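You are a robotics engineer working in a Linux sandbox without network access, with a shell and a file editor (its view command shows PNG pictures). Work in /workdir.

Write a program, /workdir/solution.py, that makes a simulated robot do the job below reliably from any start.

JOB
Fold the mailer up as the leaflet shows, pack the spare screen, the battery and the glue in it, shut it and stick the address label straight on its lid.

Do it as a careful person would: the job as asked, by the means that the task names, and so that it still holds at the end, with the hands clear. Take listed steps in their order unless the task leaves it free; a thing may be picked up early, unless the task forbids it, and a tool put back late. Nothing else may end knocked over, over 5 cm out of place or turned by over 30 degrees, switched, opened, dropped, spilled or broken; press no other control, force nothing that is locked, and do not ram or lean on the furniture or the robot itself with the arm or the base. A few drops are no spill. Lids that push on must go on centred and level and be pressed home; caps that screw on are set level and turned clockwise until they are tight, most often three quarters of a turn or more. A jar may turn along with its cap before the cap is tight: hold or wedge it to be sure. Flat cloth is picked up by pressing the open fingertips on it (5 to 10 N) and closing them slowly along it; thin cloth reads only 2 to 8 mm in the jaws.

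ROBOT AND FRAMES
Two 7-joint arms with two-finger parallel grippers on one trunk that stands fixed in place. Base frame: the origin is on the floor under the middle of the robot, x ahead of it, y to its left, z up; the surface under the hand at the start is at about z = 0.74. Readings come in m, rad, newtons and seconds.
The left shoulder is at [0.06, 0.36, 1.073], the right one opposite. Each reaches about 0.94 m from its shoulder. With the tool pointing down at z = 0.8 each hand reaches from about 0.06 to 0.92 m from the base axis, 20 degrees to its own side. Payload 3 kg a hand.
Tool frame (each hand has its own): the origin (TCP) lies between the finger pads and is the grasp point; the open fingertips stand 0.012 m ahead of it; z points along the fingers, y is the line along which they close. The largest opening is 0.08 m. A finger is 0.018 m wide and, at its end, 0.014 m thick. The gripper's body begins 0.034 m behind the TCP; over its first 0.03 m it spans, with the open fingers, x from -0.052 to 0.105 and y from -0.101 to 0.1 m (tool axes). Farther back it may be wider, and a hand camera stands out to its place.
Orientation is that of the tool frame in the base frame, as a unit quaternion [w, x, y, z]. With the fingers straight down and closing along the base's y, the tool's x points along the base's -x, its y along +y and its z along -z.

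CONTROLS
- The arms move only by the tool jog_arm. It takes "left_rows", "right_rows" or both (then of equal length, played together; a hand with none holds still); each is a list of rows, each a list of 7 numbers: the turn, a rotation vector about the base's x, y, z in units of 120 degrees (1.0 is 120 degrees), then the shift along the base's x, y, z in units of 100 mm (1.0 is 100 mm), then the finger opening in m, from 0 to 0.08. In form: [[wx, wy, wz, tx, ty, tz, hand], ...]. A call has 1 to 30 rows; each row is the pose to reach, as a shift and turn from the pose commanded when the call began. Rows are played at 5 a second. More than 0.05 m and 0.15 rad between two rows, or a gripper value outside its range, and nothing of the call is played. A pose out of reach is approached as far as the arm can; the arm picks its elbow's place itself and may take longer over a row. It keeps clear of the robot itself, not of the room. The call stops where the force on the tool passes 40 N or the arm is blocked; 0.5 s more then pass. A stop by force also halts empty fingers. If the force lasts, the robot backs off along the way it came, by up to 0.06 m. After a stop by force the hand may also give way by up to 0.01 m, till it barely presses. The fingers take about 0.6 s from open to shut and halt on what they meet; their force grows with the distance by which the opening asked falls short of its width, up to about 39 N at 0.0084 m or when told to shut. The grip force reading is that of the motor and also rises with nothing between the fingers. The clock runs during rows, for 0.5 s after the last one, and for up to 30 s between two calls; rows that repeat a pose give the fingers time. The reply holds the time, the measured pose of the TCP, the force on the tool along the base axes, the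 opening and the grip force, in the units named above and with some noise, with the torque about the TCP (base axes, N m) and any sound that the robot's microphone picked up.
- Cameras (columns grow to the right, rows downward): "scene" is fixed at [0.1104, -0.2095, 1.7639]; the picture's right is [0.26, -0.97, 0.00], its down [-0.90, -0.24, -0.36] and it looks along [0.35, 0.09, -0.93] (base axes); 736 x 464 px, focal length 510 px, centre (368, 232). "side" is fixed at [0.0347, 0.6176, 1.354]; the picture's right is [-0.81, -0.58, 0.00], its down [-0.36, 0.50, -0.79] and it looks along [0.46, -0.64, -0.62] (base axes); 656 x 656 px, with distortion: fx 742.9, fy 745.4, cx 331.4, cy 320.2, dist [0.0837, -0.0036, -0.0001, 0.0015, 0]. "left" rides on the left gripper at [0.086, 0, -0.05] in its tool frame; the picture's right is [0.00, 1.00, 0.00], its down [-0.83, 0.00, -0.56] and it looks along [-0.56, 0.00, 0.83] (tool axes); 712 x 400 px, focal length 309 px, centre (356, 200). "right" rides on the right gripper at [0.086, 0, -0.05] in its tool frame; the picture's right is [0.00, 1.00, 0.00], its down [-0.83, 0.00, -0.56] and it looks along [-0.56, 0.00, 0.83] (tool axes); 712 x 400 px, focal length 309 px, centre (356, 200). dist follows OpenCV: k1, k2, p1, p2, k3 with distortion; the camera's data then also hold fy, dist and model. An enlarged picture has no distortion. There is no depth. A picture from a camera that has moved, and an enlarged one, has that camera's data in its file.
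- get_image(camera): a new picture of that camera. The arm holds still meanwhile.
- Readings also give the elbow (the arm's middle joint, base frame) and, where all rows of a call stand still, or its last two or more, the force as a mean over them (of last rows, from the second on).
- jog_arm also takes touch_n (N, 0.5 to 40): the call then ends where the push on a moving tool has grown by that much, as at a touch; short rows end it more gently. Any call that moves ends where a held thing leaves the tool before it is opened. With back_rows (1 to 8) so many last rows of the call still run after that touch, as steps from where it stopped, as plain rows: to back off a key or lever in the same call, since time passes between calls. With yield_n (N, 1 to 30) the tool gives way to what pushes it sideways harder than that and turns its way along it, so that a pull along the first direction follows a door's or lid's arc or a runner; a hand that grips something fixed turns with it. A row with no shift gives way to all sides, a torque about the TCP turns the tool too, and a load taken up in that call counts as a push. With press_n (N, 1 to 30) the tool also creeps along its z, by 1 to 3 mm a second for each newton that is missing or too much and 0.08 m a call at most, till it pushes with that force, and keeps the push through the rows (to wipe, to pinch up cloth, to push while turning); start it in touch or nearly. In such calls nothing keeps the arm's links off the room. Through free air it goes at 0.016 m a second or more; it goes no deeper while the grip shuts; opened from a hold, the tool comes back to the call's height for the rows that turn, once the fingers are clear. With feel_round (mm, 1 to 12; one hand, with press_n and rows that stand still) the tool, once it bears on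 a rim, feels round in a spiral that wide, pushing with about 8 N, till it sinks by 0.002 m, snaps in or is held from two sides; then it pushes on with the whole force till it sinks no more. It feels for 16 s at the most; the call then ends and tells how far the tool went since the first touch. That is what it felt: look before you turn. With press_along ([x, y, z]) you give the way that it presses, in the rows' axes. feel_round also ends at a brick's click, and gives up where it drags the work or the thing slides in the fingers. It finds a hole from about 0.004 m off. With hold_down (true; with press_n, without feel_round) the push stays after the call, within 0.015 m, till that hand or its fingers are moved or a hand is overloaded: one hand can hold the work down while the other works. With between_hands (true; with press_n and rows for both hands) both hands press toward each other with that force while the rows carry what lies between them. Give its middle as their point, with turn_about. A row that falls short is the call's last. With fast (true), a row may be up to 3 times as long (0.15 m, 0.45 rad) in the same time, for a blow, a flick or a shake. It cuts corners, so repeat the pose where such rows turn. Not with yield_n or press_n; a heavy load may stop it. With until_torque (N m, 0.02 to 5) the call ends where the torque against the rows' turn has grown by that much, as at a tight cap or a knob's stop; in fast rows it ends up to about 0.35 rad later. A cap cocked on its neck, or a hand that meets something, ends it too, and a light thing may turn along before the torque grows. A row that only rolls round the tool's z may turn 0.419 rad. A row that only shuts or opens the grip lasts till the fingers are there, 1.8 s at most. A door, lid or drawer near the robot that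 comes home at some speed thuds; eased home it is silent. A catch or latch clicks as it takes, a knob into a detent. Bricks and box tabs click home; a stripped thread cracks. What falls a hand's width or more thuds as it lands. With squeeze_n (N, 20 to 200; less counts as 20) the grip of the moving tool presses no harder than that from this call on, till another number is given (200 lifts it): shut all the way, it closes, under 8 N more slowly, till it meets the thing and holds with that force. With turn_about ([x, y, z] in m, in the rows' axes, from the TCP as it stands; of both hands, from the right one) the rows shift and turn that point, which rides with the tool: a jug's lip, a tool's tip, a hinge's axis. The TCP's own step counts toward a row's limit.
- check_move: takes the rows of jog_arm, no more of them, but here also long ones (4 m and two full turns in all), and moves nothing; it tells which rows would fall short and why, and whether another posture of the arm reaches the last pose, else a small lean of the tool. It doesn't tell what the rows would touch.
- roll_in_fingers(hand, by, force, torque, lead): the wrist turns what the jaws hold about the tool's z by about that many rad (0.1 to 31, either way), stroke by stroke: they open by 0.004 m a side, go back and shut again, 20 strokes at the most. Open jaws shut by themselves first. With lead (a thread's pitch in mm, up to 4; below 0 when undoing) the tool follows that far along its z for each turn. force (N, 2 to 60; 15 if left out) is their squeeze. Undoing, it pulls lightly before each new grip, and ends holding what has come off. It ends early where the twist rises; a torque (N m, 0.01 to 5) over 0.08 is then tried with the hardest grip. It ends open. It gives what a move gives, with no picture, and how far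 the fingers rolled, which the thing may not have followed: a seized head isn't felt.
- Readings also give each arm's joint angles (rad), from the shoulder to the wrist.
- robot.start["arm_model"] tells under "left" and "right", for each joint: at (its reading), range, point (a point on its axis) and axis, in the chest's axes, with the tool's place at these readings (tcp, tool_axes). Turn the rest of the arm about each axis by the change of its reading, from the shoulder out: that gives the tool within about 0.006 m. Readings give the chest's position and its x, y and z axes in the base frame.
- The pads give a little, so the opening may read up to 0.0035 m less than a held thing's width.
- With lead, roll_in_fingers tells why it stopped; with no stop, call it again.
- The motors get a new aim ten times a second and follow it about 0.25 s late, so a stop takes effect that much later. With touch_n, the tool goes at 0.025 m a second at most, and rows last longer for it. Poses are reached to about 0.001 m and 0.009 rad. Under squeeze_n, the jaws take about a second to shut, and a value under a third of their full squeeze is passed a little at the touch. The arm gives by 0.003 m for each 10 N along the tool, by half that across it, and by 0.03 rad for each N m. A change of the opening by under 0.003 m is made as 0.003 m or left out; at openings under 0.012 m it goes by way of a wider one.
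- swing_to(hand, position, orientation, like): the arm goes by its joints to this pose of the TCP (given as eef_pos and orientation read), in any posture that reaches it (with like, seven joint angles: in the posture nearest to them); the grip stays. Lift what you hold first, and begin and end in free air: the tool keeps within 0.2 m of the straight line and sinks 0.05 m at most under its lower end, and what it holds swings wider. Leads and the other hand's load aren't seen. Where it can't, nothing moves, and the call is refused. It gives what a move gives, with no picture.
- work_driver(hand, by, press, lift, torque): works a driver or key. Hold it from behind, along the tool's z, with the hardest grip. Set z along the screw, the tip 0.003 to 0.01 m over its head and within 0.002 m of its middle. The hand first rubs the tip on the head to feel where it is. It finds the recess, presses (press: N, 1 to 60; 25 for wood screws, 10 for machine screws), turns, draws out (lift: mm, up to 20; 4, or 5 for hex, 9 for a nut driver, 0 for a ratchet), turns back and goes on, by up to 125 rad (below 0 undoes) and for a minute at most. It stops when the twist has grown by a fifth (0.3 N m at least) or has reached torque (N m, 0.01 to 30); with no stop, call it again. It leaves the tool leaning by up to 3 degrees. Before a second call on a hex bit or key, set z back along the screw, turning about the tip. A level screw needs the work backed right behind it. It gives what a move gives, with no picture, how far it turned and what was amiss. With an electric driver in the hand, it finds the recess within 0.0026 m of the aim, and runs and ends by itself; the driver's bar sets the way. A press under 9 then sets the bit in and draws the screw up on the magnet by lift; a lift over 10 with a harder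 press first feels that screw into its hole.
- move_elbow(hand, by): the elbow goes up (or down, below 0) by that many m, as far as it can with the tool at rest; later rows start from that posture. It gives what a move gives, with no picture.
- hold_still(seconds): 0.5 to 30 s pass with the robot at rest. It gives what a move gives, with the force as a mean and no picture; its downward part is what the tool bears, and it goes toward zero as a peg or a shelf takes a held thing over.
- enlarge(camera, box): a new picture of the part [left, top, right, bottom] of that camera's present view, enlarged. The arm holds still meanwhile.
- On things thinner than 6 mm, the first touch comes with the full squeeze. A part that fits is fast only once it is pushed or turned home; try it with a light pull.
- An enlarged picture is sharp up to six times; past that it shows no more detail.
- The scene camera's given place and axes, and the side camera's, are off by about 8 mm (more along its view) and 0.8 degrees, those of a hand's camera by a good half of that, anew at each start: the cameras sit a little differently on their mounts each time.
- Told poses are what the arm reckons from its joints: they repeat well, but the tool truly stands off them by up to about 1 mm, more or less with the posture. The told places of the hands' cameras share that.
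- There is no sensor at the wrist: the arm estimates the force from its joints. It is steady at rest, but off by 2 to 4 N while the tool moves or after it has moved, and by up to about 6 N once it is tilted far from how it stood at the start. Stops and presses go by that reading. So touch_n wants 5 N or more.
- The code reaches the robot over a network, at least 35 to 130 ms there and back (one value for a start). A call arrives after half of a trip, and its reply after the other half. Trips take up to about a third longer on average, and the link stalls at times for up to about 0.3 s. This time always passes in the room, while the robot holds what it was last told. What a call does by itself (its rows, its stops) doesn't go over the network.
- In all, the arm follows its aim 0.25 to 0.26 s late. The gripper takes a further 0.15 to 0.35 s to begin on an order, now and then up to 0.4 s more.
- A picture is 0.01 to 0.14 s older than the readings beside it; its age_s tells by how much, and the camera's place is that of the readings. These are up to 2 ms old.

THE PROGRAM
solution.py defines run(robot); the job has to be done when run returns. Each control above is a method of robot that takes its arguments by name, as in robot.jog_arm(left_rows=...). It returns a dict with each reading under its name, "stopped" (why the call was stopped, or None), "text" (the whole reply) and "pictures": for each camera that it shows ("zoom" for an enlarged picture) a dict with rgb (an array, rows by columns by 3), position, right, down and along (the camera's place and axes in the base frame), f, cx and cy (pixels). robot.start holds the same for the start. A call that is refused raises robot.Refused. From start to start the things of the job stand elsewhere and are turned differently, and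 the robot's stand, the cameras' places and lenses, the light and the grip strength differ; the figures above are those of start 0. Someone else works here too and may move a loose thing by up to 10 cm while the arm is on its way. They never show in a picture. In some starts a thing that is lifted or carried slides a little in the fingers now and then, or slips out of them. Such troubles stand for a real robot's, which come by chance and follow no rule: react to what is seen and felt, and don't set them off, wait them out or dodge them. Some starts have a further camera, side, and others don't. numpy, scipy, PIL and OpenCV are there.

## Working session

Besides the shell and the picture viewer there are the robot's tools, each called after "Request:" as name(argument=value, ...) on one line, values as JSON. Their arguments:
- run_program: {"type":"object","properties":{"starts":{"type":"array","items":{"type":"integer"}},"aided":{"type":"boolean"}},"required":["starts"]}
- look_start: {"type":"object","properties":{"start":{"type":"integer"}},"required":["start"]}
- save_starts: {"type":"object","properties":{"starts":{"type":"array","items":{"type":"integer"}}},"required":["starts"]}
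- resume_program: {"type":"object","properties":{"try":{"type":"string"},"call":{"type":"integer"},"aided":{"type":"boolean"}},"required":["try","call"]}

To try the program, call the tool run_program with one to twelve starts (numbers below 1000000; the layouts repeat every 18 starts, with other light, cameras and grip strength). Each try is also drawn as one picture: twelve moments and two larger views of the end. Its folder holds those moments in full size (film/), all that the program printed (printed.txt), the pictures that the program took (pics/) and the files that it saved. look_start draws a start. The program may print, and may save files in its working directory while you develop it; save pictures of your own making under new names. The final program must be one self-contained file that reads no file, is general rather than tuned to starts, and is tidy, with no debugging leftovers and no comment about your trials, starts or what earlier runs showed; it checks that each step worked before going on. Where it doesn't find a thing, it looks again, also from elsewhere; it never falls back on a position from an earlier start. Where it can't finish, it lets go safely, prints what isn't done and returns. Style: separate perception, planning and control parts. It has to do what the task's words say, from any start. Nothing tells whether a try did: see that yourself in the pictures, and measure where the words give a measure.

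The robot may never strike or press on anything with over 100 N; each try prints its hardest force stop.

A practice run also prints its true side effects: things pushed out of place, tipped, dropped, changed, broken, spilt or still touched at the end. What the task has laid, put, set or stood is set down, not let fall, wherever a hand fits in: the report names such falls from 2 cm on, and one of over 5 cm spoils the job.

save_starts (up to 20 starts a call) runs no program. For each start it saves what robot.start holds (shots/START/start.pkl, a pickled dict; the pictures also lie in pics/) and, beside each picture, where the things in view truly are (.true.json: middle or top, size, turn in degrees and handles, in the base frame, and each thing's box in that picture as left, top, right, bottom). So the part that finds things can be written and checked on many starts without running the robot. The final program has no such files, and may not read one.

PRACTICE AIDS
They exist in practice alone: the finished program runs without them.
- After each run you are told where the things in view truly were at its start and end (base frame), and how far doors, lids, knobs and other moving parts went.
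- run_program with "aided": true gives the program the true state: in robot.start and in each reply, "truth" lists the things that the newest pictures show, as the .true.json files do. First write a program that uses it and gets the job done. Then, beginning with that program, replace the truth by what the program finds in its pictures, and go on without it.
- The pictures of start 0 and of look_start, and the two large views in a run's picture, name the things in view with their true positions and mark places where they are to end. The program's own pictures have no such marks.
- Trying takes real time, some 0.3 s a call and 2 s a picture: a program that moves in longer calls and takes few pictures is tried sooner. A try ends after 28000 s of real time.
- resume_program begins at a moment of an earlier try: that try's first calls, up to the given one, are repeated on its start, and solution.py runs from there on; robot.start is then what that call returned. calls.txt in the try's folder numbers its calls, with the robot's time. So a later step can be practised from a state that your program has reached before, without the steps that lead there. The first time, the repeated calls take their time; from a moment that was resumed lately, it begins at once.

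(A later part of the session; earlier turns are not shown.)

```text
truly, at the start (base frame, m): mailer middle [0.534, 0.073, 0.741], turned -117.0 degrees; spare screen middle [0.478, 0.383, 0.748], turned -152.0 degrees; mailer inside top [0.537, 0.071, 0.743], turned -117.0 degrees; battery middle [0.749, 0.369, 0.748], turned -127.0 degrees; glue middle [0.65, 0.398, 0.749], turned -78.0 degrees; address label middle [0.608, -0.403, 0.815], turned -68.0 degrees; mailer left front ear middle [0.51, 0.204, 0.741], turned to -0.0 degrees (shut 90.0, open 0.0); mailer right back ear middle [0.558, -0.058, 0.741], turned to 0.0 degrees (shut 90.0, open 0.0); mailer right wall top middle [0.464, -0.067, 0.741], turned to -0.0 degrees (shut 90.0, open 0.0); mailer right outer wall middle [0.48, -0.035, 0.741], turned to -0.0 degrees (shut 90.0, open 0.0); mailer right inner wall middle [0.448, -0.098, 0.741], turned to -0.0 degrees (shut 90.0, open 0.0); mailer right lid wing middle [0.633, -0.089, 0.741], turned to 0.0 degrees (shut 90.0, open 0.0); mailer left inner wall middle [0.62, 0.245, 0.741], turned to -0.0 degrees (shut 90.0, open 0.0); mailer front wall middle [0.461, 0.109, 0.741], turned to 0.0 degrees (shut 90.0, open 0.0); mailer back wall middle [0.607, 0.036, 0.741], turned to -0.0 degrees (shut 90.0, open 0.0); mailer left wall top middle [0.604, 0.213, 0.741], turned to -0.0 degrees (shut 90.0, open 0.0)
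truly, at the end (base frame, m): mailer middle [0.491, 0.019, 0.741], turned -91.0 degrees; spare screen middle [0.491, 0.021, 0.751], turned -91.0 degrees; battery middle [0.492, 0.018, 0.767], turned -91.0 degrees; glue middle [0.493, 0.019, 0.784], turned -91.0 degrees; address label middle [0.493, -0.001, 0.806], turned -91.0 degrees; mailer left wall top middle [0.492, 0.104, 0.807], turned to 89.8 degrees (shut 90.0, open 0.0); mailer right wall top middle [0.49, -0.066, 0.806], turned to 90.4 degrees (shut 90.0, open 0.0); mailer left outer wall middle [0.492, 0.107, 0.774], turned to 89.6 degrees (shut 90.0, open 0.0); mailer left lid wing middle [0.493, 0.095, 0.781], turned to 90.7 degrees (shut 90.0, open 0.0); mailer left front ear middle [0.464, 0.104, 0.773], turned to 89.4 degrees (shut 90.0, open 0.0); mailer left inner wall middle [0.491, 0.1, 0.775], turned to 89.6 degrees (shut 90.0, open 0.0); mailer left back ear middle [0.518, 0.104, 0.772], turned to 89.4 degrees (shut 90.0, open 0.0); mailer right outer wall middle [0.49, -0.07, 0.774], turned to 89.6 degrees (shut 90.0, open 0.0); mailer right front ear middle [0.462, -0.066, 0.773], turned to 89.4 degrees (shut 90.0, open 0.0); mailer right lid wing middle [0.492, -0.057, 0.781], turned to 93.6 degrees (shut 90.0, open 0.0); mailer right inner wall middle [0.49, -0.063, 0.775], turned to 88.9 degrees (shut 90.0, open 0.0)
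truly, parts that move: mailer left front ear turns from 90 (shut) to 0 (open) degrees: -0 at the start, -55.7 to 150.1 on the way, 89.4 at the end; mailer right back ear turns from 90 (shut) to 0 (open) degrees: 0 at the start, -33.6 to 143.9 on the way, 89.4 at the end; mailer right wall top turns from 90 (shut) to 0 (open) degrees: -0 at the start, -1 to 92.6 on the way, 90.4 at the end; mailer right outer wall turns from 90 (shut) to 0 (open) degrees: -0 at the start, -0.1 to 90.5 on the way, 89.6 at the end; mailer right inner wall turns from 90 (shut) to 0 (open) degrees: -0 at the start, -0 to 140.8 on the way, 88.9 at the end; mailer right lid wing turns from 90 (shut) to 0 (open) degrees: 0 at the start, 0 to 158.1 on the way, 93.6 at the end; mailer left inner wall turns from 90 (shut) to 0 (open) degrees: -0 at the start, -0 to 140.3 on the way, 89.6 at the end; mailer front wall turns from 90 (shut) to 0 (open) degrees: 0 at the start, 0 to 149.7 on the way, 89.2 at the end
The mailer is folded, packed, shut and labelled.

start 138: the program ran to its end; ended at 1367 s after 657 calls; force stops 0; side effects: none; picture: runs/248_start138/film.png
truly, at the start (base frame, m): mailer middle [0.465, -0.097, 0.741], turned -114.0 degrees; spare screen middle [0.432, 0.198, 0.748], turned 148.0 degrees; mailer inside top [0.469, -0.098, 0.743], turned -114.0 degrees; battery middle [0.435, 0.335, 0.748], turned 138.0 degrees; glue middle [0.598, 0.205, 0.749], turned 23.0 degrees; address label middle [0.615, -0.414, 0.815], turned -86.0 degrees; mailer left inner wall middle [0.543, 0.078, 0.741], turned to -0.0 degrees (shut 90.0, open 0.0); mailer lid middle [0.613, -0.162, 0.741], turned to -0.0 degrees (shut 90.0, open 0.0); mailer right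 lid wing middle [0.571, -0.254, 0.741], turned to 0.0 degrees (shut 90.0, open 0.0); mailer back wall middle [0.54, -0.13, 0.741], turned to -0.0 degrees (shut 90.0, open 0.0); mailer tuck flap middle [0.682, -0.193, 0.741], turned to -0.0 degrees (shut 90.0, open 0.0); mailer right back ear middle [0.495, -0.226, 0.741], turned to 0.0 degrees (shut 90.0, open 0.0); mailer left wall top middle [0.529, 0.047, 0.741], turned to -0.0 degrees (shut 90.0, open 0.0); mailer left lid wing middle [0.653, -0.07, 0.741], turned to 0.0 degrees (shut 90.0, open 0.0); mailer left back ear middle [0.582, -0.032, 0.741], turned to 0.0 degrees (shut 90.0, open 0.0); label feeder middle [0.655, -0.411, 0.777], turned -86.0 degrees
truly, at the end (base frame, m): mailer middle [0.47, 0.016, 0.741], turned -91.0 degrees; spare screen middle [0.47, 0.021, 0.751], turned 88.0 degrees; mailer inside top [0.474, 0.016, 0.743], turned -91.0 degrees; battery middle [0.47, 0.019, 0.767], turned 89.0 degrees; glue middle [0.471, 0.016, 0.784], turned 89.0 degrees; address label middle [0.469, -0.003, 0.806], turned -92.0 degrees; mailer left wall top middle [0.471, 0.101, 0.807], turned to 89.4 degrees (shut 90.0, open 0.0); mailer right wall top middle [0.468, -0.07, 0.807], turned to 89.3 degrees (shut 90.0, open 0.0); mailer left outer wall middle [0.472, 0.104, 0.774], turned to 89.6 degrees (shut 90.0, open 0.0); mailer left lid wing middle [0.473, 0.093, 0.781], turned to 89.7 degrees (shut 90.0, open 0.0); mailer left front ear middle [0.444, 0.101, 0.773], turned to 89.4 degrees (shut 90.0, open 0.0); mailer left inner wall middle [0.471, 0.097, 0.775], turned to 90.0 degrees (shut 90.0, open 0.0); mailer left back ear middle [0.498, 0.1, 0.772], turned to 89.4 degrees (shut 90.0, open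 0.0); mailer right outer wall middle [0.468, -0.073, 0.774], turned to 89.6 degrees (shut 90.0, open 0.0); mailer right lid wing middle [0.47, -0.06, 0.781], turned to 93.0 degrees (shut 90.0, open 0.0); mailer right front ear middle [0.44, -0.069, 0.773], turned to 89.4 degrees (shut 90.0, open 0.0)
truly, parts that move: mailer left inner wall turns from 90 (shut) to 0 (open) degrees: -0 at the start, -0 to 141.3 on the way, 90 at the end; mailer lid turns from 90 (shut) to 0 (open) degrees: -0 at the start, -104.6 to 91.5 on the way, 91.5 at the end; mailer right lid wing turns from 90 (shut) to 0 (open) degrees: 0 at the start, 0 to 156.5 on the way, 93 at the end; mailer back wall turns from 90 (shut) to 0 (open) degrees: -0 at the start, -0 to 150.5 on the way, 91.1 at the end; mailer tuck flap turns from 90 (shut) to 0 (open) degrees: -0 at the start, -0.1 to 109.4 on the way, 88.1 at the end; mailer right back ear turns from 90 (shut) to 0 (open) degrees: 0 at the start, -37.7 to 142.5 on the way, 89.4 at the end; mailer left wall top turns from 90 (shut) to 0 (open) degrees: -0 at the start, -0.4 to 92.1 on the way, 89.4 at the end; mailer left lid wing turns from 90 (shut) to 0 (open) degrees: 0 at the start, 0 to 153.7 on the way, 89.7 at the end
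The mailer is folded, packed, shut and labelled.

start 139: the program ran to its end; ended at 1286 s after 602 calls; force stops 0; side effects: none; picture: runs/248_start139/film.png
truly, at the start (base frame, m): mailer middle [0.496, 0.03, 0.741], turned 63.0 degrees; spare screen middle [0.421, 0.281, 0.748], turned -41.0 degrees; mailer inside top [0.493, 0.032, 0.743], turned 63.0 degrees; battery middle [0.619, 0.418, 0.748], turned -108.0 degrees; glue middle [0.695, 0.252, 0.749], turned -63.0 degrees; address label middle [0.508, -0.359, 0.815], turned -72.0 degrees; mailer left front ear middle [0.518, -0.101, 0.741], turned to -0.0 degrees (shut 90.0, open 0.0); mailer right inner wall middle [0.584, 0.201, 0.741], turned to -0.0 degrees (shut 90.0, open 0.0); label feeder middle [0.547, -0.347, 0.777], turned -72.0 degrees; mailer front wall middle [0.568, -0.007, 0.741], turned to 0.0 degrees (shut 90.0, open 0.0); mailer leaflet middle [0.894, 0.031, 0.873], turned -84.0 degrees; mailer right wall top middle [0.568, 0.17, 0.741], turned to -0.0 degrees (shut 90.0, open 0.0); mailer right back ear middle [0.474, 0.161, 0.741], turned to 0.0 degrees (shut 90.0, open 0.0); mailer right outer wall middle [0.552, 0.138, 0.741], turned to -0.0 degrees (shut 90.0, open 0.0); mailer right lid wing middle [0.399, 0.194, 0.741], turned to 0.0 degrees (shut 90.0, open 0.0); mailer left outer wall middle [0.441, -0.077, 0.741], turned to -0.0 degrees (shut 90.0, open 0.0)
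truly, at the end (base frame, m): mailer middle [0.478, 0.096, 0.741], turned -90.0 degrees; spare screen middle [0.478, 0.099, 0.751], turned -89.0 degrees; mailer inside top [0.482, 0.096, 0.743], turned -90.0 degrees; battery middle [0.479, 0.097, 0.767], turned -90.0 degrees; glue middle [0.481, 0.093, 0.784], turned -89.0 degrees; address label middle [0.48, 0.076, 0.806], turned -90.0 degrees; mailer left wall top middle [0.477, 0.181, 0.807], turned to 89.7 degrees (shut 90.0, open 0.0); mailer left lid wing middle [0.479, 0.171, 0.781], turned to 92.8 degrees (shut 90.0, open 0.0); mailer left outer wall middle [0.477, 0.184, 0.774], turned to 89.6 degrees (shut 90.0, open 0.0); mailer left front ear middle [0.449, 0.181, 0.773], turned to 89.4 degrees (shut 90.0, open 0.0); mailer left inner wall middle [0.477, 0.177, 0.775], turned to 89.6 degrees (shut 90.0, open 0.0); mailer left back ear middle [0.504, 0.181, 0.772], turned to 89.4 degrees (shut 90.0, open 0.0); mailer lid middle [0.478, 0.096, 0.804], turned to 91.5 degrees (shut 90.0, open 0.0); label feeder middle [0.547, -0.347, 0.777], turned -72.0 degrees; mailer front wall middle [0.429, 0.095, 0.774], turned to 89.2 degrees (shut 90.0, open 0.0); mailer tuck flap middle [0.432, 0.095, 0.773], turned to 88.1 degrees (shut 90.0, open 0.0)
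truly, parts that move: mailer left front ear turns from 90 (shut) to 0 (open) degrees: -0 at the start, -57.7 to 152.1 on the way, 89.4 at the end; mailer right inner wall turns from 90 (shut) to 0 (open) degrees: -0 at the start, -0 to 140.6 on the way, 88.1 at the end; mailer front wall turns from 90 (shut) to 0 (open) degrees: 0 at the start, 0 to 150.4 on the way, 89.2 at the end; mailer right wall top turns from 90 (shut) to 0 (open) degrees: -0 at the start, -1.2 to 93.7 on the way, 91.3 at the end; mailer right back ear turns from 90 (shut) to 0 (open) degrees: 0 at the start, -36.9 to 144 on the way, 89.4 at the end; mailer right outer wall turns from 90 (shut) to 0 (open) degrees: -0 at the start, -0.1 to 90.5 on the way, 89.6 at the end; mailer right lid wing turns from 90 (shut) to 0 (open) degrees: 0 at the start, 0 to 154.7 on the way, 90.1 at the end; mailer left outer wall turns from 90 (shut) to 0 (open) degrees: -0 at the start, -0.1 to 90.5 on the way, 89.6 at the end
The mailer is folded, packed, shut and labelled.

start 140: the program ran to its end; ended at 1311 s after 606 calls; force stops 0; side effects: none; picture: runs/248_start140/film.png
truly, at the start (base frame, m): mailer middle [0.449, 0.106, 0.741], turned -86.0 degrees; spare screen middle [0.583, 0.398, 0.748], turned -55.0 degrees; mailer inside top [0.453, 0.106, 0.743], turned -86.0 degrees; battery middle [0.48, 0.523, 0.748], turned -6.0 degrees; glue middle [0.7, 0.265, 0.749], turned -145.0 degrees; address label middle [0.588, -0.326, 0.815], turned -82.0 degrees; mailer left inner wall middle [0.435, 0.297, 0.741], turned to -0.0 degrees (shut 90.0, open 0.0); mailer left wall top middle [0.437, 0.262, 0.741], turned to -0.0 degrees (shut 90.0, open 0.0); mailer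 left outer wall middle [0.44, 0.226, 0.741], turned to -0.0 degrees (shut 90.0, open 0.0); mailer left back ear middle [0.521, 0.217, 0.741], turned to 0.0 degrees (shut 90.0, open 0.0); mailer left front ear middle [0.361, 0.206, 0.741], turned to -0.0 degrees (shut 90.0, open 0.0); mailer right wall top middle [0.46, -0.051, 0.741], turned to -0.0 degrees (shut 90.0, open 0.0); mailer right front ear middle [0.377, -0.006, 0.741], turned to -0.0 degrees (shut 90.0, open 0.0); mailer right outer wall middle [0.457, -0.015, 0.741], turned to -0.0 degrees (shut 90.0, open 0.0); mailer right inner wall middle [0.463, -0.086, 0.741], turned to -0.0 degrees (shut 90.0, open 0.0); mailer left lid wing middle [0.602, 0.218, 0.741], turned to 0.0 degrees (shut 90.0, open 0.0)
truly, at the end (base frame, m): mailer middle [0.487, 0.059, 0.741], turned -89.0 degrees; spare screen middle [0.487, 0.062, 0.751], turned -89.0 degrees; mailer inside top [0.491, 0.059, 0.743], turned -89.0 degrees; battery middle [0.489, 0.061, 0.767], turned -89.0 degrees; glue middle [0.489, 0.059, 0.784], turned -88.0 degrees; address label middle [0.489, 0.039, 0.806], turned -91.0 degrees; mailer left wall top middle [0.485, 0.144, 0.807], turned to 89.4 degrees (shut 90.0, open 0.0); mailer left lid wing middle [0.487, 0.135, 0.781], turned to 93.1 degrees (shut 90.0, open 0.0); mailer left outer wall middle [0.485, 0.148, 0.774], turned to 89.6 degrees (shut 90.0, open 0.0); mailer left front ear middle [0.457, 0.144, 0.773], turned to 89.4 degrees (shut 90.0, open 0.0); mailer left inner wall middle [0.485, 0.141, 0.775], turned to 90.0 degrees (shut 90.0, open 0.0); mailer left back ear middle [0.512, 0.145, 0.772], turned to 89.4 degrees (shut 90.0, open 0.0); mailer lid middle [0.487, 0.059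, 0.804], turned to 91.5 degrees (shut 90.0, open 0.0); label feeder middle [0.628, -0.321, 0.777], turned -82.0 degrees; mailer right wall top middle [0.488, -0.026, 0.806], turned to 90.9 degrees (shut 90.0, open 0.0); mailer front wall middle [0.437, 0.058, 0.774], turned to 89.2 degrees (shut 90.0, open 0.0)
truly, parts that move: mailer left inner wall turns from 90 (shut) to 0 (open) degrees: -0 at the start, -0 to 140.8 on the way, 90 at the end; mailer left wall top turns from 90 (shut) to 0 (open) degrees: -0 at the start, -0.5 to 92.3 on the way, 89.4 at the end; mailer left outer wall turns from 90 (shut) to 0 (open) degrees: -0 at the start, -0.2 to 90.5 on the way, 89.6 at the end; mailer left back ear turns from 90 (shut) to 0 (open) degrees: 0 at the start, -29.3 to 140.1 on the way, 89.4 at the end; mailer left front ear turns from 90 (shut) to 0 (open) degrees: -0 at the start, -55.1 to 149.4 on the way, 89.4 at the end; mailer right wall top turns from 90 (shut) to 0 (open) degrees: -0 at the start, -1 to 93.6 on the way, 90.9 at the end; mailer right front ear turns from 90 (shut) to 0 (open) degrees: -0 at the start, -43.9 to 155.4 on the way, 89.4 at the end; mailer right outer wall turns from 90 (shut) to 0 (open) degrees: -0 at the start, -0.1 to 90.5 on the way, 89.6 at the end
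The mailer is folded, packed, shut and labelled.

start 141: the program ran to its end; ended at 1339 s after 615 calls; force stops 0; side effects: none; picture: runs/248_start141/film.png
truly, at the start (base frame, m): mailer middle [0.611, 0.008, 0.741], turned 71.0 degrees; spare screen middle [0.547, 0.543, 0.748], turned -43.0 degrees; mailer inside top [0.607, 0.01, 0.743], turned 71.0 degrees; battery middle [0.782, 0.215, 0.748], turned -11.0 degrees; glue middle [0.699, 0.396, 0.749], turned -160.0 degrees; address label middle [0.587, -0.315, 0.815], turned -112.0 degrees; mailer left front ear middle [0.651, -0.119, 0.741], turned to -0.0 degrees (shut 90.0, open 0.0); mailer left wall top middle [0.559, -0.14, 0.741], turned to -0.0 degrees (shut 90.0, open 0.0); label feeder middle [0.625, -0.33, 0.777], turned -112.0 degrees; mailer left inner wall middle [0.547, -0.173, 0.741], turned to -0.0 degrees (shut 90.0, open 0.0); mailer left outer wall middle [0.571, -0.106, 0.741], turned to -0.0 degrees (shut 90.0, open 0.0); mailer front wall middle [0.687, -0.019, 0.741], turned to 0.0 degrees (shut 90.0, open 0.0); mailer left back ear middle [0.5, -0.066, 0.741], turned to 0.0 degrees (shut 90.0, open 0.0); mailer back wall middle [0.534, 0.035, 0.741], turned to -0.0 degrees (shut 90.0, open 0.0); mailer right inner wall middle [0.675, 0.189, 0.741], turned to -0.0 degrees (shut 90.0, open 0.0); mailer left lid wing middle [0.426, -0.033, 0.741], turned to 0.0 degrees (shut 90.0, open 0.0)
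truly, at the end (base frame, m): mailer middle [0.5, 0.062, 0.741], turned -91.0 degrees; spare screen middle [0.5, 0.065, 0.751], turned -90.0 degrees; mailer inside top [0.504, 0.062, 0.743], turned -91.0 degrees; battery middle [0.502, 0.062, 0.767], turned -91.0 degrees; glue middle [0.502, 0.061, 0.784], turned -92.0 degrees; address label middle [0.499, 0.04, 0.806], turned -92.0 degrees; mailer left wall top middle [0.502, 0.148, 0.807], turned to 89.1 degrees (shut 90.0, open 0.0); mailer left lid wing middle [0.503, 0.139, 0.781], turned to 91.4 degrees (shut 90.0, open 0.0); mailer left front ear middle [0.474, 0.148, 0.773], turned to 89.4 degrees (shut 90.0, open 0.0); mailer left outer wall middle [0.502, 0.151, 0.774], turned to 89.6 degrees (shut 90.0, open 0.0); mailer left inner wall middle [0.501, 0.144, 0.775], turned to 90.3 degrees (shut 90.0, open 0.0); mailer left back ear middle [0.528, 0.147, 0.772], turned to 89.4 degrees (shut 90.0, open 0.0); mailer lid middle [0.5, 0.062, 0.804], turned to 91.5 degrees (shut 90.0, open 0.0); label feeder middle [0.625, -0.33, 0.777], turned -112.0 degrees; mailer front wall middle [0.45, 0.064, 0.774], turned to 89.2 degrees (shut 90.0, open 0.0); mailer tuck flap middle [0.453, 0.063, 0.773], turned to 88.1 degrees (shut 90.0, open 0.0)
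truly, parts that move: mailer left front ear turns from 90 (shut) to 0 (open) degrees: -0 at the start, -54.6 to 150.4 on the way, 89.4 at the end; mailer left wall top turns from 90 (shut) to 0 (open) degrees: -0 at the start, -0.8 to 92.7 on the way, 89.1 at the end; mailer left inner wall turns from 90 (shut) to 0 (open) degrees: -0 at the start, -0 to 140.2 on the way, 90.3 at the end; mailer left outer wall turns from 90 (shut) to 0 (open) degrees: -0 at the start, -0.1 to 90.4 on the way, 89.6 at the end; mailer front wall turns from 90 (shut) to 0 (open) degrees: 0 at the start, 0 to 148.5 on the way, 89.2 at the end; mailer left back ear turns from 90 (shut) to 0 (open) degrees: 0 at the start, -38.7 to 149.8 on the way, 89.4 at the end; mailer back wall turns from 90 (shut) to 0 (open) degrees: -0 at the start, -0 to 150.8 on the way, 91.1 at the end; mailer right inner wall turns from 90 (shut) to 0 (open) degrees: -0 at the start, -0 to 140.5 on the way, 89.2 at the end
The mailer is folded, packed, shut and labelled.

start 142: the program ran to its end; ended at 1423 s after 685 calls; force stops 0; side effects: none; picture: runs/248_start142/film.png
truly, at the start (base frame, m): mailer middle [0.447, -0.078, 0.741], turned -98.0 degrees; spare screen middle [0.583, 0.297, 0.748], turned 4.0 degrees; mailer inside top [0.451, -0.078, 0.743], turned -98.0 degrees; battery middle [0.446, 0.33, 0.748], turned 143.0 degrees; glue middle [0.721, 0.075, 0.749], turned 79.0 degrees; address label middle [0.511, -0.395, 0.815], turned -121.0 degrees; mailer right lid wing middle [0.592, -0.201, 0.741], turned to 0.0 degrees (shut 90.0, open 0.0); label feeder middle [0.545, -0.416, 0.777], turned -121.0 degrees; mailer right back ear middle [0.511, -0.194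, 0.741], turned to 0.0 degrees (shut 90.0, open 0.0); mailer lid middle [0.607, -0.101, 0.741], turned to -0.0 degrees (shut 90.0, open 0.0); mailer tuck flap middle [0.682, -0.112, 0.741], turned to -0.0 degrees (shut 90.0, open 0.0); mailer right wall top middle [0.424, -0.233, 0.741], turned to -0.0 degrees (shut 90.0, open 0.0); mailer right inner wall middle [0.419, -0.267, 0.741], turned to -0.0 degrees (shut 90.0, open 0.0); mailer right outer wall middle [0.43, -0.197, 0.741], turned to -0.0 degrees (shut 90.0, open 0.0); mailer back wall middle [0.528, -0.089, 0.741], turned to -0.0 degrees (shut 90.0, open 0.0); mailer right front ear middle [0.353, -0.171, 0.741], turned to -0.0 degrees (shut 90.0, open 0.0)
truly, at the end (base frame, m): mailer middle [0.484, 0.02, 0.741], turned -91.0 degrees; spare screen middle [0.486, 0.022, 0.751], turned -91.0 degrees; mailer inside top [0.488, 0.02, 0.743], turned -91.0 degrees; battery middle [0.486, 0.019, 0.767], turned 90.0 degrees; glue middle [0.486, 0.019, 0.784], turned 89.0 degrees; address label middle [0.484, 0.001, 0.806], turned -92.0 degrees; mailer left wall top middle [0.485, 0.105, 0.807], turned to 89.9 degrees (shut 90.0, open 0.0); mailer right wall top middle [0.483, -0.066, 0.807], turned to 89.9 degrees (shut 90.0, open 0.0); mailer left outer wall middle [0.485, 0.108, 0.774], turned to 89.6 degrees (shut 90.0, open 0.0); mailer left lid wing middle [0.487, 0.096, 0.781], turned to 92.5 degrees (shut 90.0, open 0.0); mailer left front ear middle [0.457, 0.105, 0.773], turned to 89.4 degrees (shut 90.0, open 0.0); label feeder middle [0.545, -0.416, 0.777], turned -121.0 degrees; mailer left inner wall middle [0.485, 0.101, 0.775], turned to 89.5 degrees (shut 90.0, open 0.0); mailer left back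 ear middle [0.512, 0.104, 0.772], turned to 89.4 degrees (shut 90.0, open 0.0); mailer right outer wall middle [0.483, -0.069, 0.774], turned to 89.6 degrees (shut 90.0, open 0.0); mailer right front ear middle [0.455, -0.065, 0.773], turned to 89.4 degrees (shut 90.0, open 0.0)
truly, parts that move: mailer right lid wing turns from 90 (shut) to 0 (open) degrees: 0 at the start, 0 to 156.8 on the way, 92.3 at the end; mailer right back ear turns from 90 (shut) to 0 (open) degrees: 0 at the start, -38.6 to 139.7 on the way, 89.4 at the end; mailer lid turns from 90 (shut) to 0 (open) degrees: -0 at the start, -104.7 to 91.5 on the way, 91.5 at the end; mailer tuck flap turns from 90 (shut) to 0 (open) degrees: -0 at the start, -0 to 109.3 on the way, 88.1 at the end; mailer right wall top turns from 90 (shut) to 0 (open) degrees: -0 at the start, -1 to 92 on the way, 89.9 at the end; mailer right inner wall turns from 90 (shut) to 0 (open) degrees: -0 at the start, -0 to 140.5 on the way, 89.4 at the end; mailer right outer wall turns from 90 (shut) to 0 (open) degrees: -0 at the start, -0.1 to 90.4 on the way, 89.6 at the end; mailer back wall turns from 90 (shut) to 0 (open) degrees: -0 at the start, -0.1 to 150.7 on the way, 91.2 at the end
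Drawing back, as a move was cut short: stopped in row 1 (left hand): the held thing left the tool
The mailer is folded, packed, shut and labelled.

start 143: the program ran to its end; ended at 1345 s after 651 calls; force stops 0; side effects: none; picture: runs/248_start143/film.png
truly, at the start (base frame, m): mailer middle [0.612, -0.019, 0.741], turned 143.0 degrees; spare screen middle [0.541, 0.242, 0.748], turned -32.0 degrees; mailer inside top [0.61, -0.022, 0.743], turned 143.0 degrees; battery middle [0.493, 0.343, 0.748], turned -179.0 degrees; glue middle [0.694, 0.16, 0.749], turned 12.0 degrees; address label middle [0.722, -0.404, 0.815], turned -76.0 degrees; mailer left lid wing middle [0.595, -0.208, 0.741], turned to 0.0 degrees (shut 90.0, open 0.0); label feeder middle [0.761, -0.394, 0.777], turned -76.0 degrees; mailer left back ear middle [0.649, -0.147, 0.741], turned to 0.0 degrees (shut 90.0, open 0.0); mailer lid middle [0.515, -0.147, 0.741], turned to -0.0 degrees (shut 90.0, open 0.0); mailer tuck flap middle [0.469, -0.208, 0.741], turned to -0.0 degrees (shut 90.0, open 0.0); mailer left inner wall middle [0.765, -0.134, 0.741], turned to -0.0 degrees (shut 90.0, open 0.0); mailer left wall top middle [0.737, -0.113, 0.741], turned to -0.0 degrees (shut 90.0, open 0.0); mailer left outer wall middle [0.709, -0.092, 0.741], turned to -0.0 degrees (shut 90.0, open 0.0); mailer back wall middle [0.563, -0.084, 0.741], turned to -0.0 degrees (shut 90.0, open 0.0); mailer left front ear middle [0.745, -0.019, 0.741], turned to -0.0 degrees (shut 90.0, open 0.0)
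truly, at the end (base frame, m): mailer middle [0.489, 0.027, 0.741], turned -88.0 degrees; spare screen middle [0.49, 0.03, 0.751], turned -88.0 degrees; mailer inside top [0.493, 0.027, 0.743], turned -88.0 degrees; battery middle [0.491, 0.028, 0.767], turned 92.0 degrees; glue middle [0.491, 0.026, 0.784], turned -88.0 degrees; address label middle [0.491, 0.006, 0.806], turned -90.0 degrees; mailer left wall top middle [0.487, 0.112, 0.807], turned to 90.0 degrees (shut 90.0, open 0.0); mailer left outer wall middle [0.486, 0.116, 0.774], turned to 89.6 degrees (shut 90.0, open 0.0); mailer left lid wing middle [0.489, 0.103, 0.781], turned to 93.7 degrees (shut 90.0, open 0.0); mailer left front ear middle [0.459, 0.111, 0.773], turned to 89.4 degrees (shut 90.0, open 0.0); mailer left inner wall middle [0.487, 0.108, 0.775], turned to 89.3 degrees (shut 90.0, open 0.0); mailer right wall top middle [0.492, -0.058, 0.806], turned to 91.1 degrees (shut 90.0, open 0.0); mailer left back ear middle [0.513, 0.113, 0.772], turned to 89.4 degrees (shut 90.0, open 0.0); mailer lid middle [0.489, 0.027, 0.804], turned to 91.5 degrees (shut 90.0, open 0.0); mailer right outer wall middle [0.492, -0.061, 0.774], turned to 89.6 degrees (shut 90.0, open 0.0); mailer right front ear middle [0.464, -0.059, 0.773], turned to 89.4 degrees (shut 90.0, open 0.0)
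truly, parts that move: mailer left lid wing turns from 90 (shut) to 0 (open) degrees: 0 at the start, 0 to 157.1 on the way, 93.7 at the end; mailer left back ear turns from 90 (shut) to 0 (open) degrees: 0 at the start, -30.5 to 140.2 on the way, 89.4 at the end; mailer lid turns from 90 (shut) to 0 (open) degrees: -0 at the start, -103.9 to 91.5 on the way, 91.5 at the end; mailer tuck flap turns from 90 (shut) to 0 (open) degrees: -0 at the start, -0.1 to 109.9 on the way, 88.1 at the end; mailer left inner wall turns from 90 (shut) to 0 (open) degrees: -0 at the start, -0 to 140 on the way, 89.3 at the end; mailer left wall top turns from 90 (shut) to 0 (open) degrees: -0 at the start, -0.5 to 93.1 on the way, 90 at the end; mailer left outer wall turns from 90 (shut) to 0 (open) degrees: -0 at the start, -0.1 to 90.5 on the way, 89.6 at the end; mailer back wall turns from 90 (shut) to 0 (open) degrees: -0 at the start, -0 to 148.9 on the way, 91.2 at the end
The mailer is folded, packed, shut and labelled.

start 144: the program ran to its end; ended at 583 s after 289 calls; force stops 4, the hardest at 56 N; side effects: none; picture: runs/248_start144/film.png
truly, at the start (base frame, m): mailer middle [0.383, -0.259, 0.741], turned -79.0 degrees; spare screen middle [0.617, 0.084, 0.748], turned 152.0 degrees; mailer inside top [0.387, -0.258, 0.743], turned -79.0 degrees; battery middle [0.368, 0.312, 0.748], turned -76.0 degrees; glue middle [0.512, 0.228, 0.749], turned -170.0 degrees; address label middle [0.559, -0.475, 0.815], turned -72.0 degrees; label feeder middle [0.598, -0.463, 0.777], turned -72.0 degrees; mailer right back ear middle [0.482, -0.348, 0.741], turned to 0.0 degrees (shut 90.0, open 0.0); mailer right wall top middle [0.413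, -0.413, 0.741], turned to -0.0 degrees (shut 90.0, open 0.0); mailer right inner wall middle [0.419, -0.447, 0.741], turned to -0.0 degrees (shut 90.0, open 0.0); mailer right lid wing middle [0.56, -0.327, 0.741], turned to 0.0 degrees (shut 90.0, open 0.0); mailer right outer wall middle [0.406, -0.378, 0.741], turned to -0.0 degrees (shut 90.0, open 0.0); mailer back wall middle [0.463, -0.243, 0.741], turned to -0.0 degrees (shut 90.0, open 0.0); mailer right front ear middle [0.325, -0.378, 0.741], turned to -0.0 degrees (shut 90.0, open 0.0); mailer lid middle [0.542, -0.228, 0.741], turned to -0.0 degrees (shut 90.0, open 0.0); mailer left lid wing middle [0.522, -0.13, 0.741], turned to 0.0 degrees (shut 90.0, open 0.0)
truly, at the end (base frame, m): mailer middle [0.495, -0.045, 0.746], turned 0.0 degrees; spare screen middle [0.683, 0.3, 0.748], turned 180.0 degrees; mailer inside top [0.495, -0.041, 0.748], turned 0.0 degrees; battery middle [0.443, 0.46, 0.748], turned 0.0 degrees; glue middle [0.622, 0.439, 0.749], turned 180.0 degrees; address label middle [0.559, -0.475, 0.815], turned -72.0 degrees; mailer tuck flap middle [0.501, 0.131, 0.862], turned to 49.8 degrees (shut 90.0, open 0.0); mailer left lid wing middle [0.398, 0.099, 0.805], turned to 0.2 degrees (shut 90.0, open 0.0); mailer lid middle [0.498, 0.099, 0.801], turned to 24.0 degrees (shut 90.0, open 0.0); mailer left front ear middle [0.389, -0.124, 0.76], turned to 0.1 degrees (shut 90.0, open 0.0); mailer right lid wing middle [0.599, 0.098, 0.796], turned to 0.1 degrees (shut 90.0, open 0.0); mailer front wall middle [0.495, -0.125, 0.755], turned to 16.3 degrees (shut 90.0, open 0.0); label feeder middle [0.598, -0.463, 0.777], turned -72.0 degrees; mailer right front ear middle [0.602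, -0.124, 0.75], turned to 0.3 degrees (shut 90.0, open 0.0); mailer left back ear middle [0.39, 0.033, 0.762], turned to 1.3 degrees (shut 90.0, open 0.0); mailer back wall middle [0.496, 0.034, 0.757], turned to 19.7 degrees (shut 90.0, open 0.0)
truly, parts that move: mailer right back ear turns from 90 (shut) to 0 (open) degrees: 0 at the start, 0 to 0.6 on the way, 0.4 at the end; mailer right wall top turns from 90 (shut) to 0 (open) degrees: -0 at the start, -0 to 0.3 on the way, 0.3 at the end; mailer right inner wall turns from 90 (shut) to 0 (open) degrees: -0 at the start, -0 to -0 on the way, -0 at the end; mailer right lid wing turns from 90 (shut) to 0 (open) degrees: 0 at the start, 0 to 0.1 on the way, 0.1 at the end; mailer right outer wall turns from 90 (shut) to 0 (open) degrees: -0 at the start, -0 to 2.2 on the way, 2.2 at the end; mailer back wall turns from 90 (shut) to 0 (open) degrees: -0 at the start, -0.2 to 124.6 on the way, 19.7 at the end; mailer right front ear turns from 90 (shut) to 0 (open) degrees: -0 at the start, -0 to 0.5 on the way, 0.3 at the end; mailer lid turns from 90 (shut) to 0 (open) degrees: -0 at the start, -1 to 94.2 on the way, 24 at the end
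Drawing back, as a move was cut short: stopped in row 11 (left hand): the force on the tool passed its limit at 40 N
Drawing back, as a move was cut short: stopped in row 10 (left hand): the force on the tool passed its limit at 45 N
Drawing back, as a move was cut short: stopped in row 10 (left hand): the force on the tool passed its limit at 48 N
Giving up, as 6 tries to stand the back wall up have failed
Not done: stand the back wall up, stand the front wall up, turn the left back ear in, turn the left front ear in, turn the right back ear in, turn the right front ear in, lock the side walls, fold the tuck flap, fold the left wing, fold the right wing, pack the spare screen, pack the battery, pack the glue, shut the lid, put the label on the lid, press the label on straight

start 145: the program ran to its end; ended at 1397 s after 677 calls; force stops 0; side effects: none; picture: runs/248_start145/film.png
truly, at the start (base frame, m): mailer middle [0.484, -0.069, 0.741], turned -106.0 degrees; spare screen middle [0.687, 0.115, 0.748], turned 41.0 degrees; mailer inside top [0.488, -0.07, 0.743], turned -106.0 degrees; battery middle [0.476, 0.242, 0.748], turned 47.0 degrees; glue middle [0.771, 0.228, 0.749], turned 178.0 degrees; address label middle [0.508, -0.504, 0.815], turned -70.0 degrees; mailer left inner wall middle [0.538, 0.115, 0.741], turned to -0.0 degrees (shut 90.0, open 0.0); label feeder middle [0.546, -0.49, 0.777], turned -70.0 degrees; mailer left wall top middle [0.528, 0.081, 0.741], turned to -0.0 degrees (shut 90.0, open 0.0); mailer right lid wing middle [0.61, -0.211, 0.741], turned to 0.0 degrees (shut 90.0, open 0.0); mailer right back ear middle [0.531, -0.194, 0.741], turned to 0.0 degrees (shut 90.0, open 0.0); mailer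 right inner wall middle [0.43, -0.253, 0.741], turned to -0.0 degrees (shut 90.0, open 0.0); mailer left outer wall middle [0.518, 0.047, 0.741], turned to -0.0 degrees (shut 90.0, open 0.0); mailer right wall top middle [0.44, -0.219, 0.741], turned to -0.0 degrees (shut 90.0, open 0.0); mailer right outer wall middle [0.45, -0.185, 0.741], turned to -0.0 degrees (shut 90.0, open 0.0); mailer left front ear middle [0.437, 0.056, 0.741], turned to -0.0 degrees (shut 90.0, open 0.0)
truly, at the end (base frame, m): mailer middle [0.487, 0.022, 0.741], turned -90.0 degrees; spare screen middle [0.489, 0.025, 0.751], turned 91.0 degrees; mailer inside top [0.491, 0.022, 0.743], turned -90.0 degrees; battery middle [0.489, 0.022, 0.767], turned 90.0 degrees; glue middle [0.488, 0.019, 0.784], turned 90.0 degrees; address label middle [0.49, 0.002, 0.806], turned -91.0 degrees; mailer left wall top middle [0.487, 0.107, 0.807], turned to 90.3 degrees (shut 90.0, open 0.0); mailer right wall top middle [0.487, -0.063, 0.806], turned to 90.6 degrees (shut 90.0, open 0.0); mailer left outer wall middle [0.487, 0.111, 0.774], turned to 89.6 degrees (shut 90.0, open 0.0); mailer left lid wing middle [0.489, 0.098, 0.781], turned to 93.4 degrees (shut 90.0, open 0.0); mailer left front ear middle [0.459, 0.107, 0.773], turned to 89.4 degrees (shut 90.0, open 0.0); mailer left inner wall middle [0.487, 0.103, 0.775], turned to 89.0 degrees (shut 90.0, open 0.0); mailer left back ear middle [0.514, 0.107, 0.772], turned to 89.4 degrees (shut 90.0, open 0.0); mailer right outer wall middle [0.487, -0.066, 0.774], turned to 89.6 degrees (shut 90.0, open 0.0); mailer right front ear middle [0.459, -0.063, 0.773], turned to 89.4 degrees (shut 90.0, open 0.0); mailer right lid wing middle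 [0.489, -0.054, 0.781], turned to 91.2 degrees (shut 90.0, open 0.0)
truly, parts that move: mailer left inner wall turns from 90 (shut) to 0 (open) degrees: -0 at the start, -0 to 140.8 on the way, 89 at the end; mailer left wall top turns from 90 (shut) to 0 (open) degrees: -0 at the start, -0.5 to 93.2 on the way, 90.3 at the end; mailer right lid wing turns from 90 (shut) to 0 (open) degrees: 0 at the start, 0 to 155.5 on the way, 91.2 at the end; mailer right back ear turns from 90 (shut) to 0 (open) degrees: 0 at the start, -36.6 to 146.2 on the way, 89.4 at the end; mailer right inner wall turns from 90 (shut) to 0 (open) degrees: -0 at the start, -0 to 140.9 on the way, 88.8 at the end; mailer left outer wall turns from 90 (shut) to 0 (open) degrees: -0 at the start, -0.2 to 90.5 on the way, 89.6 at the end; mailer right wall top turns from 90 (shut) to 0 (open) degrees: -0 at the start, -1.1 to 92.8 on the way, 90.6 at the end; mailer right outer wall turns from 90 (shut) to 0 (open) degrees: -0 at the start, -0.1 to 90.4 on the way, 89.6 at the end
The mailer is folded, packed, shut and labelled.
```

```bash
cd /workdir; cut -c1-330 runs/248_start144/printed.txt | head -150
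```

```text
Drawing back, as a move was cut short: stopped in row 11 (left hand): the force on the tool passed its limit at 40 N
Drawing back, as a move was cut short: stopped in row 10 (left hand): the force on the tool passed its limit at 45 N
Drawing back, as a move was cut short: stopped in row 10 (left hand): the force on the tool passed its limit at 48 N
Giving up, as 6 tries to stand the back wall up have failed
Not done: stand the back wall up, stand the front wall up, turn the left back ear in, turn the left front ear in, turn the right back ear in, turn the right front ear in, lock the side walls, fold the tuck flap, fold the left wing, fold the right wing, pack the spare screen, pack the battery, pack the glue, shut the lid, put the
```

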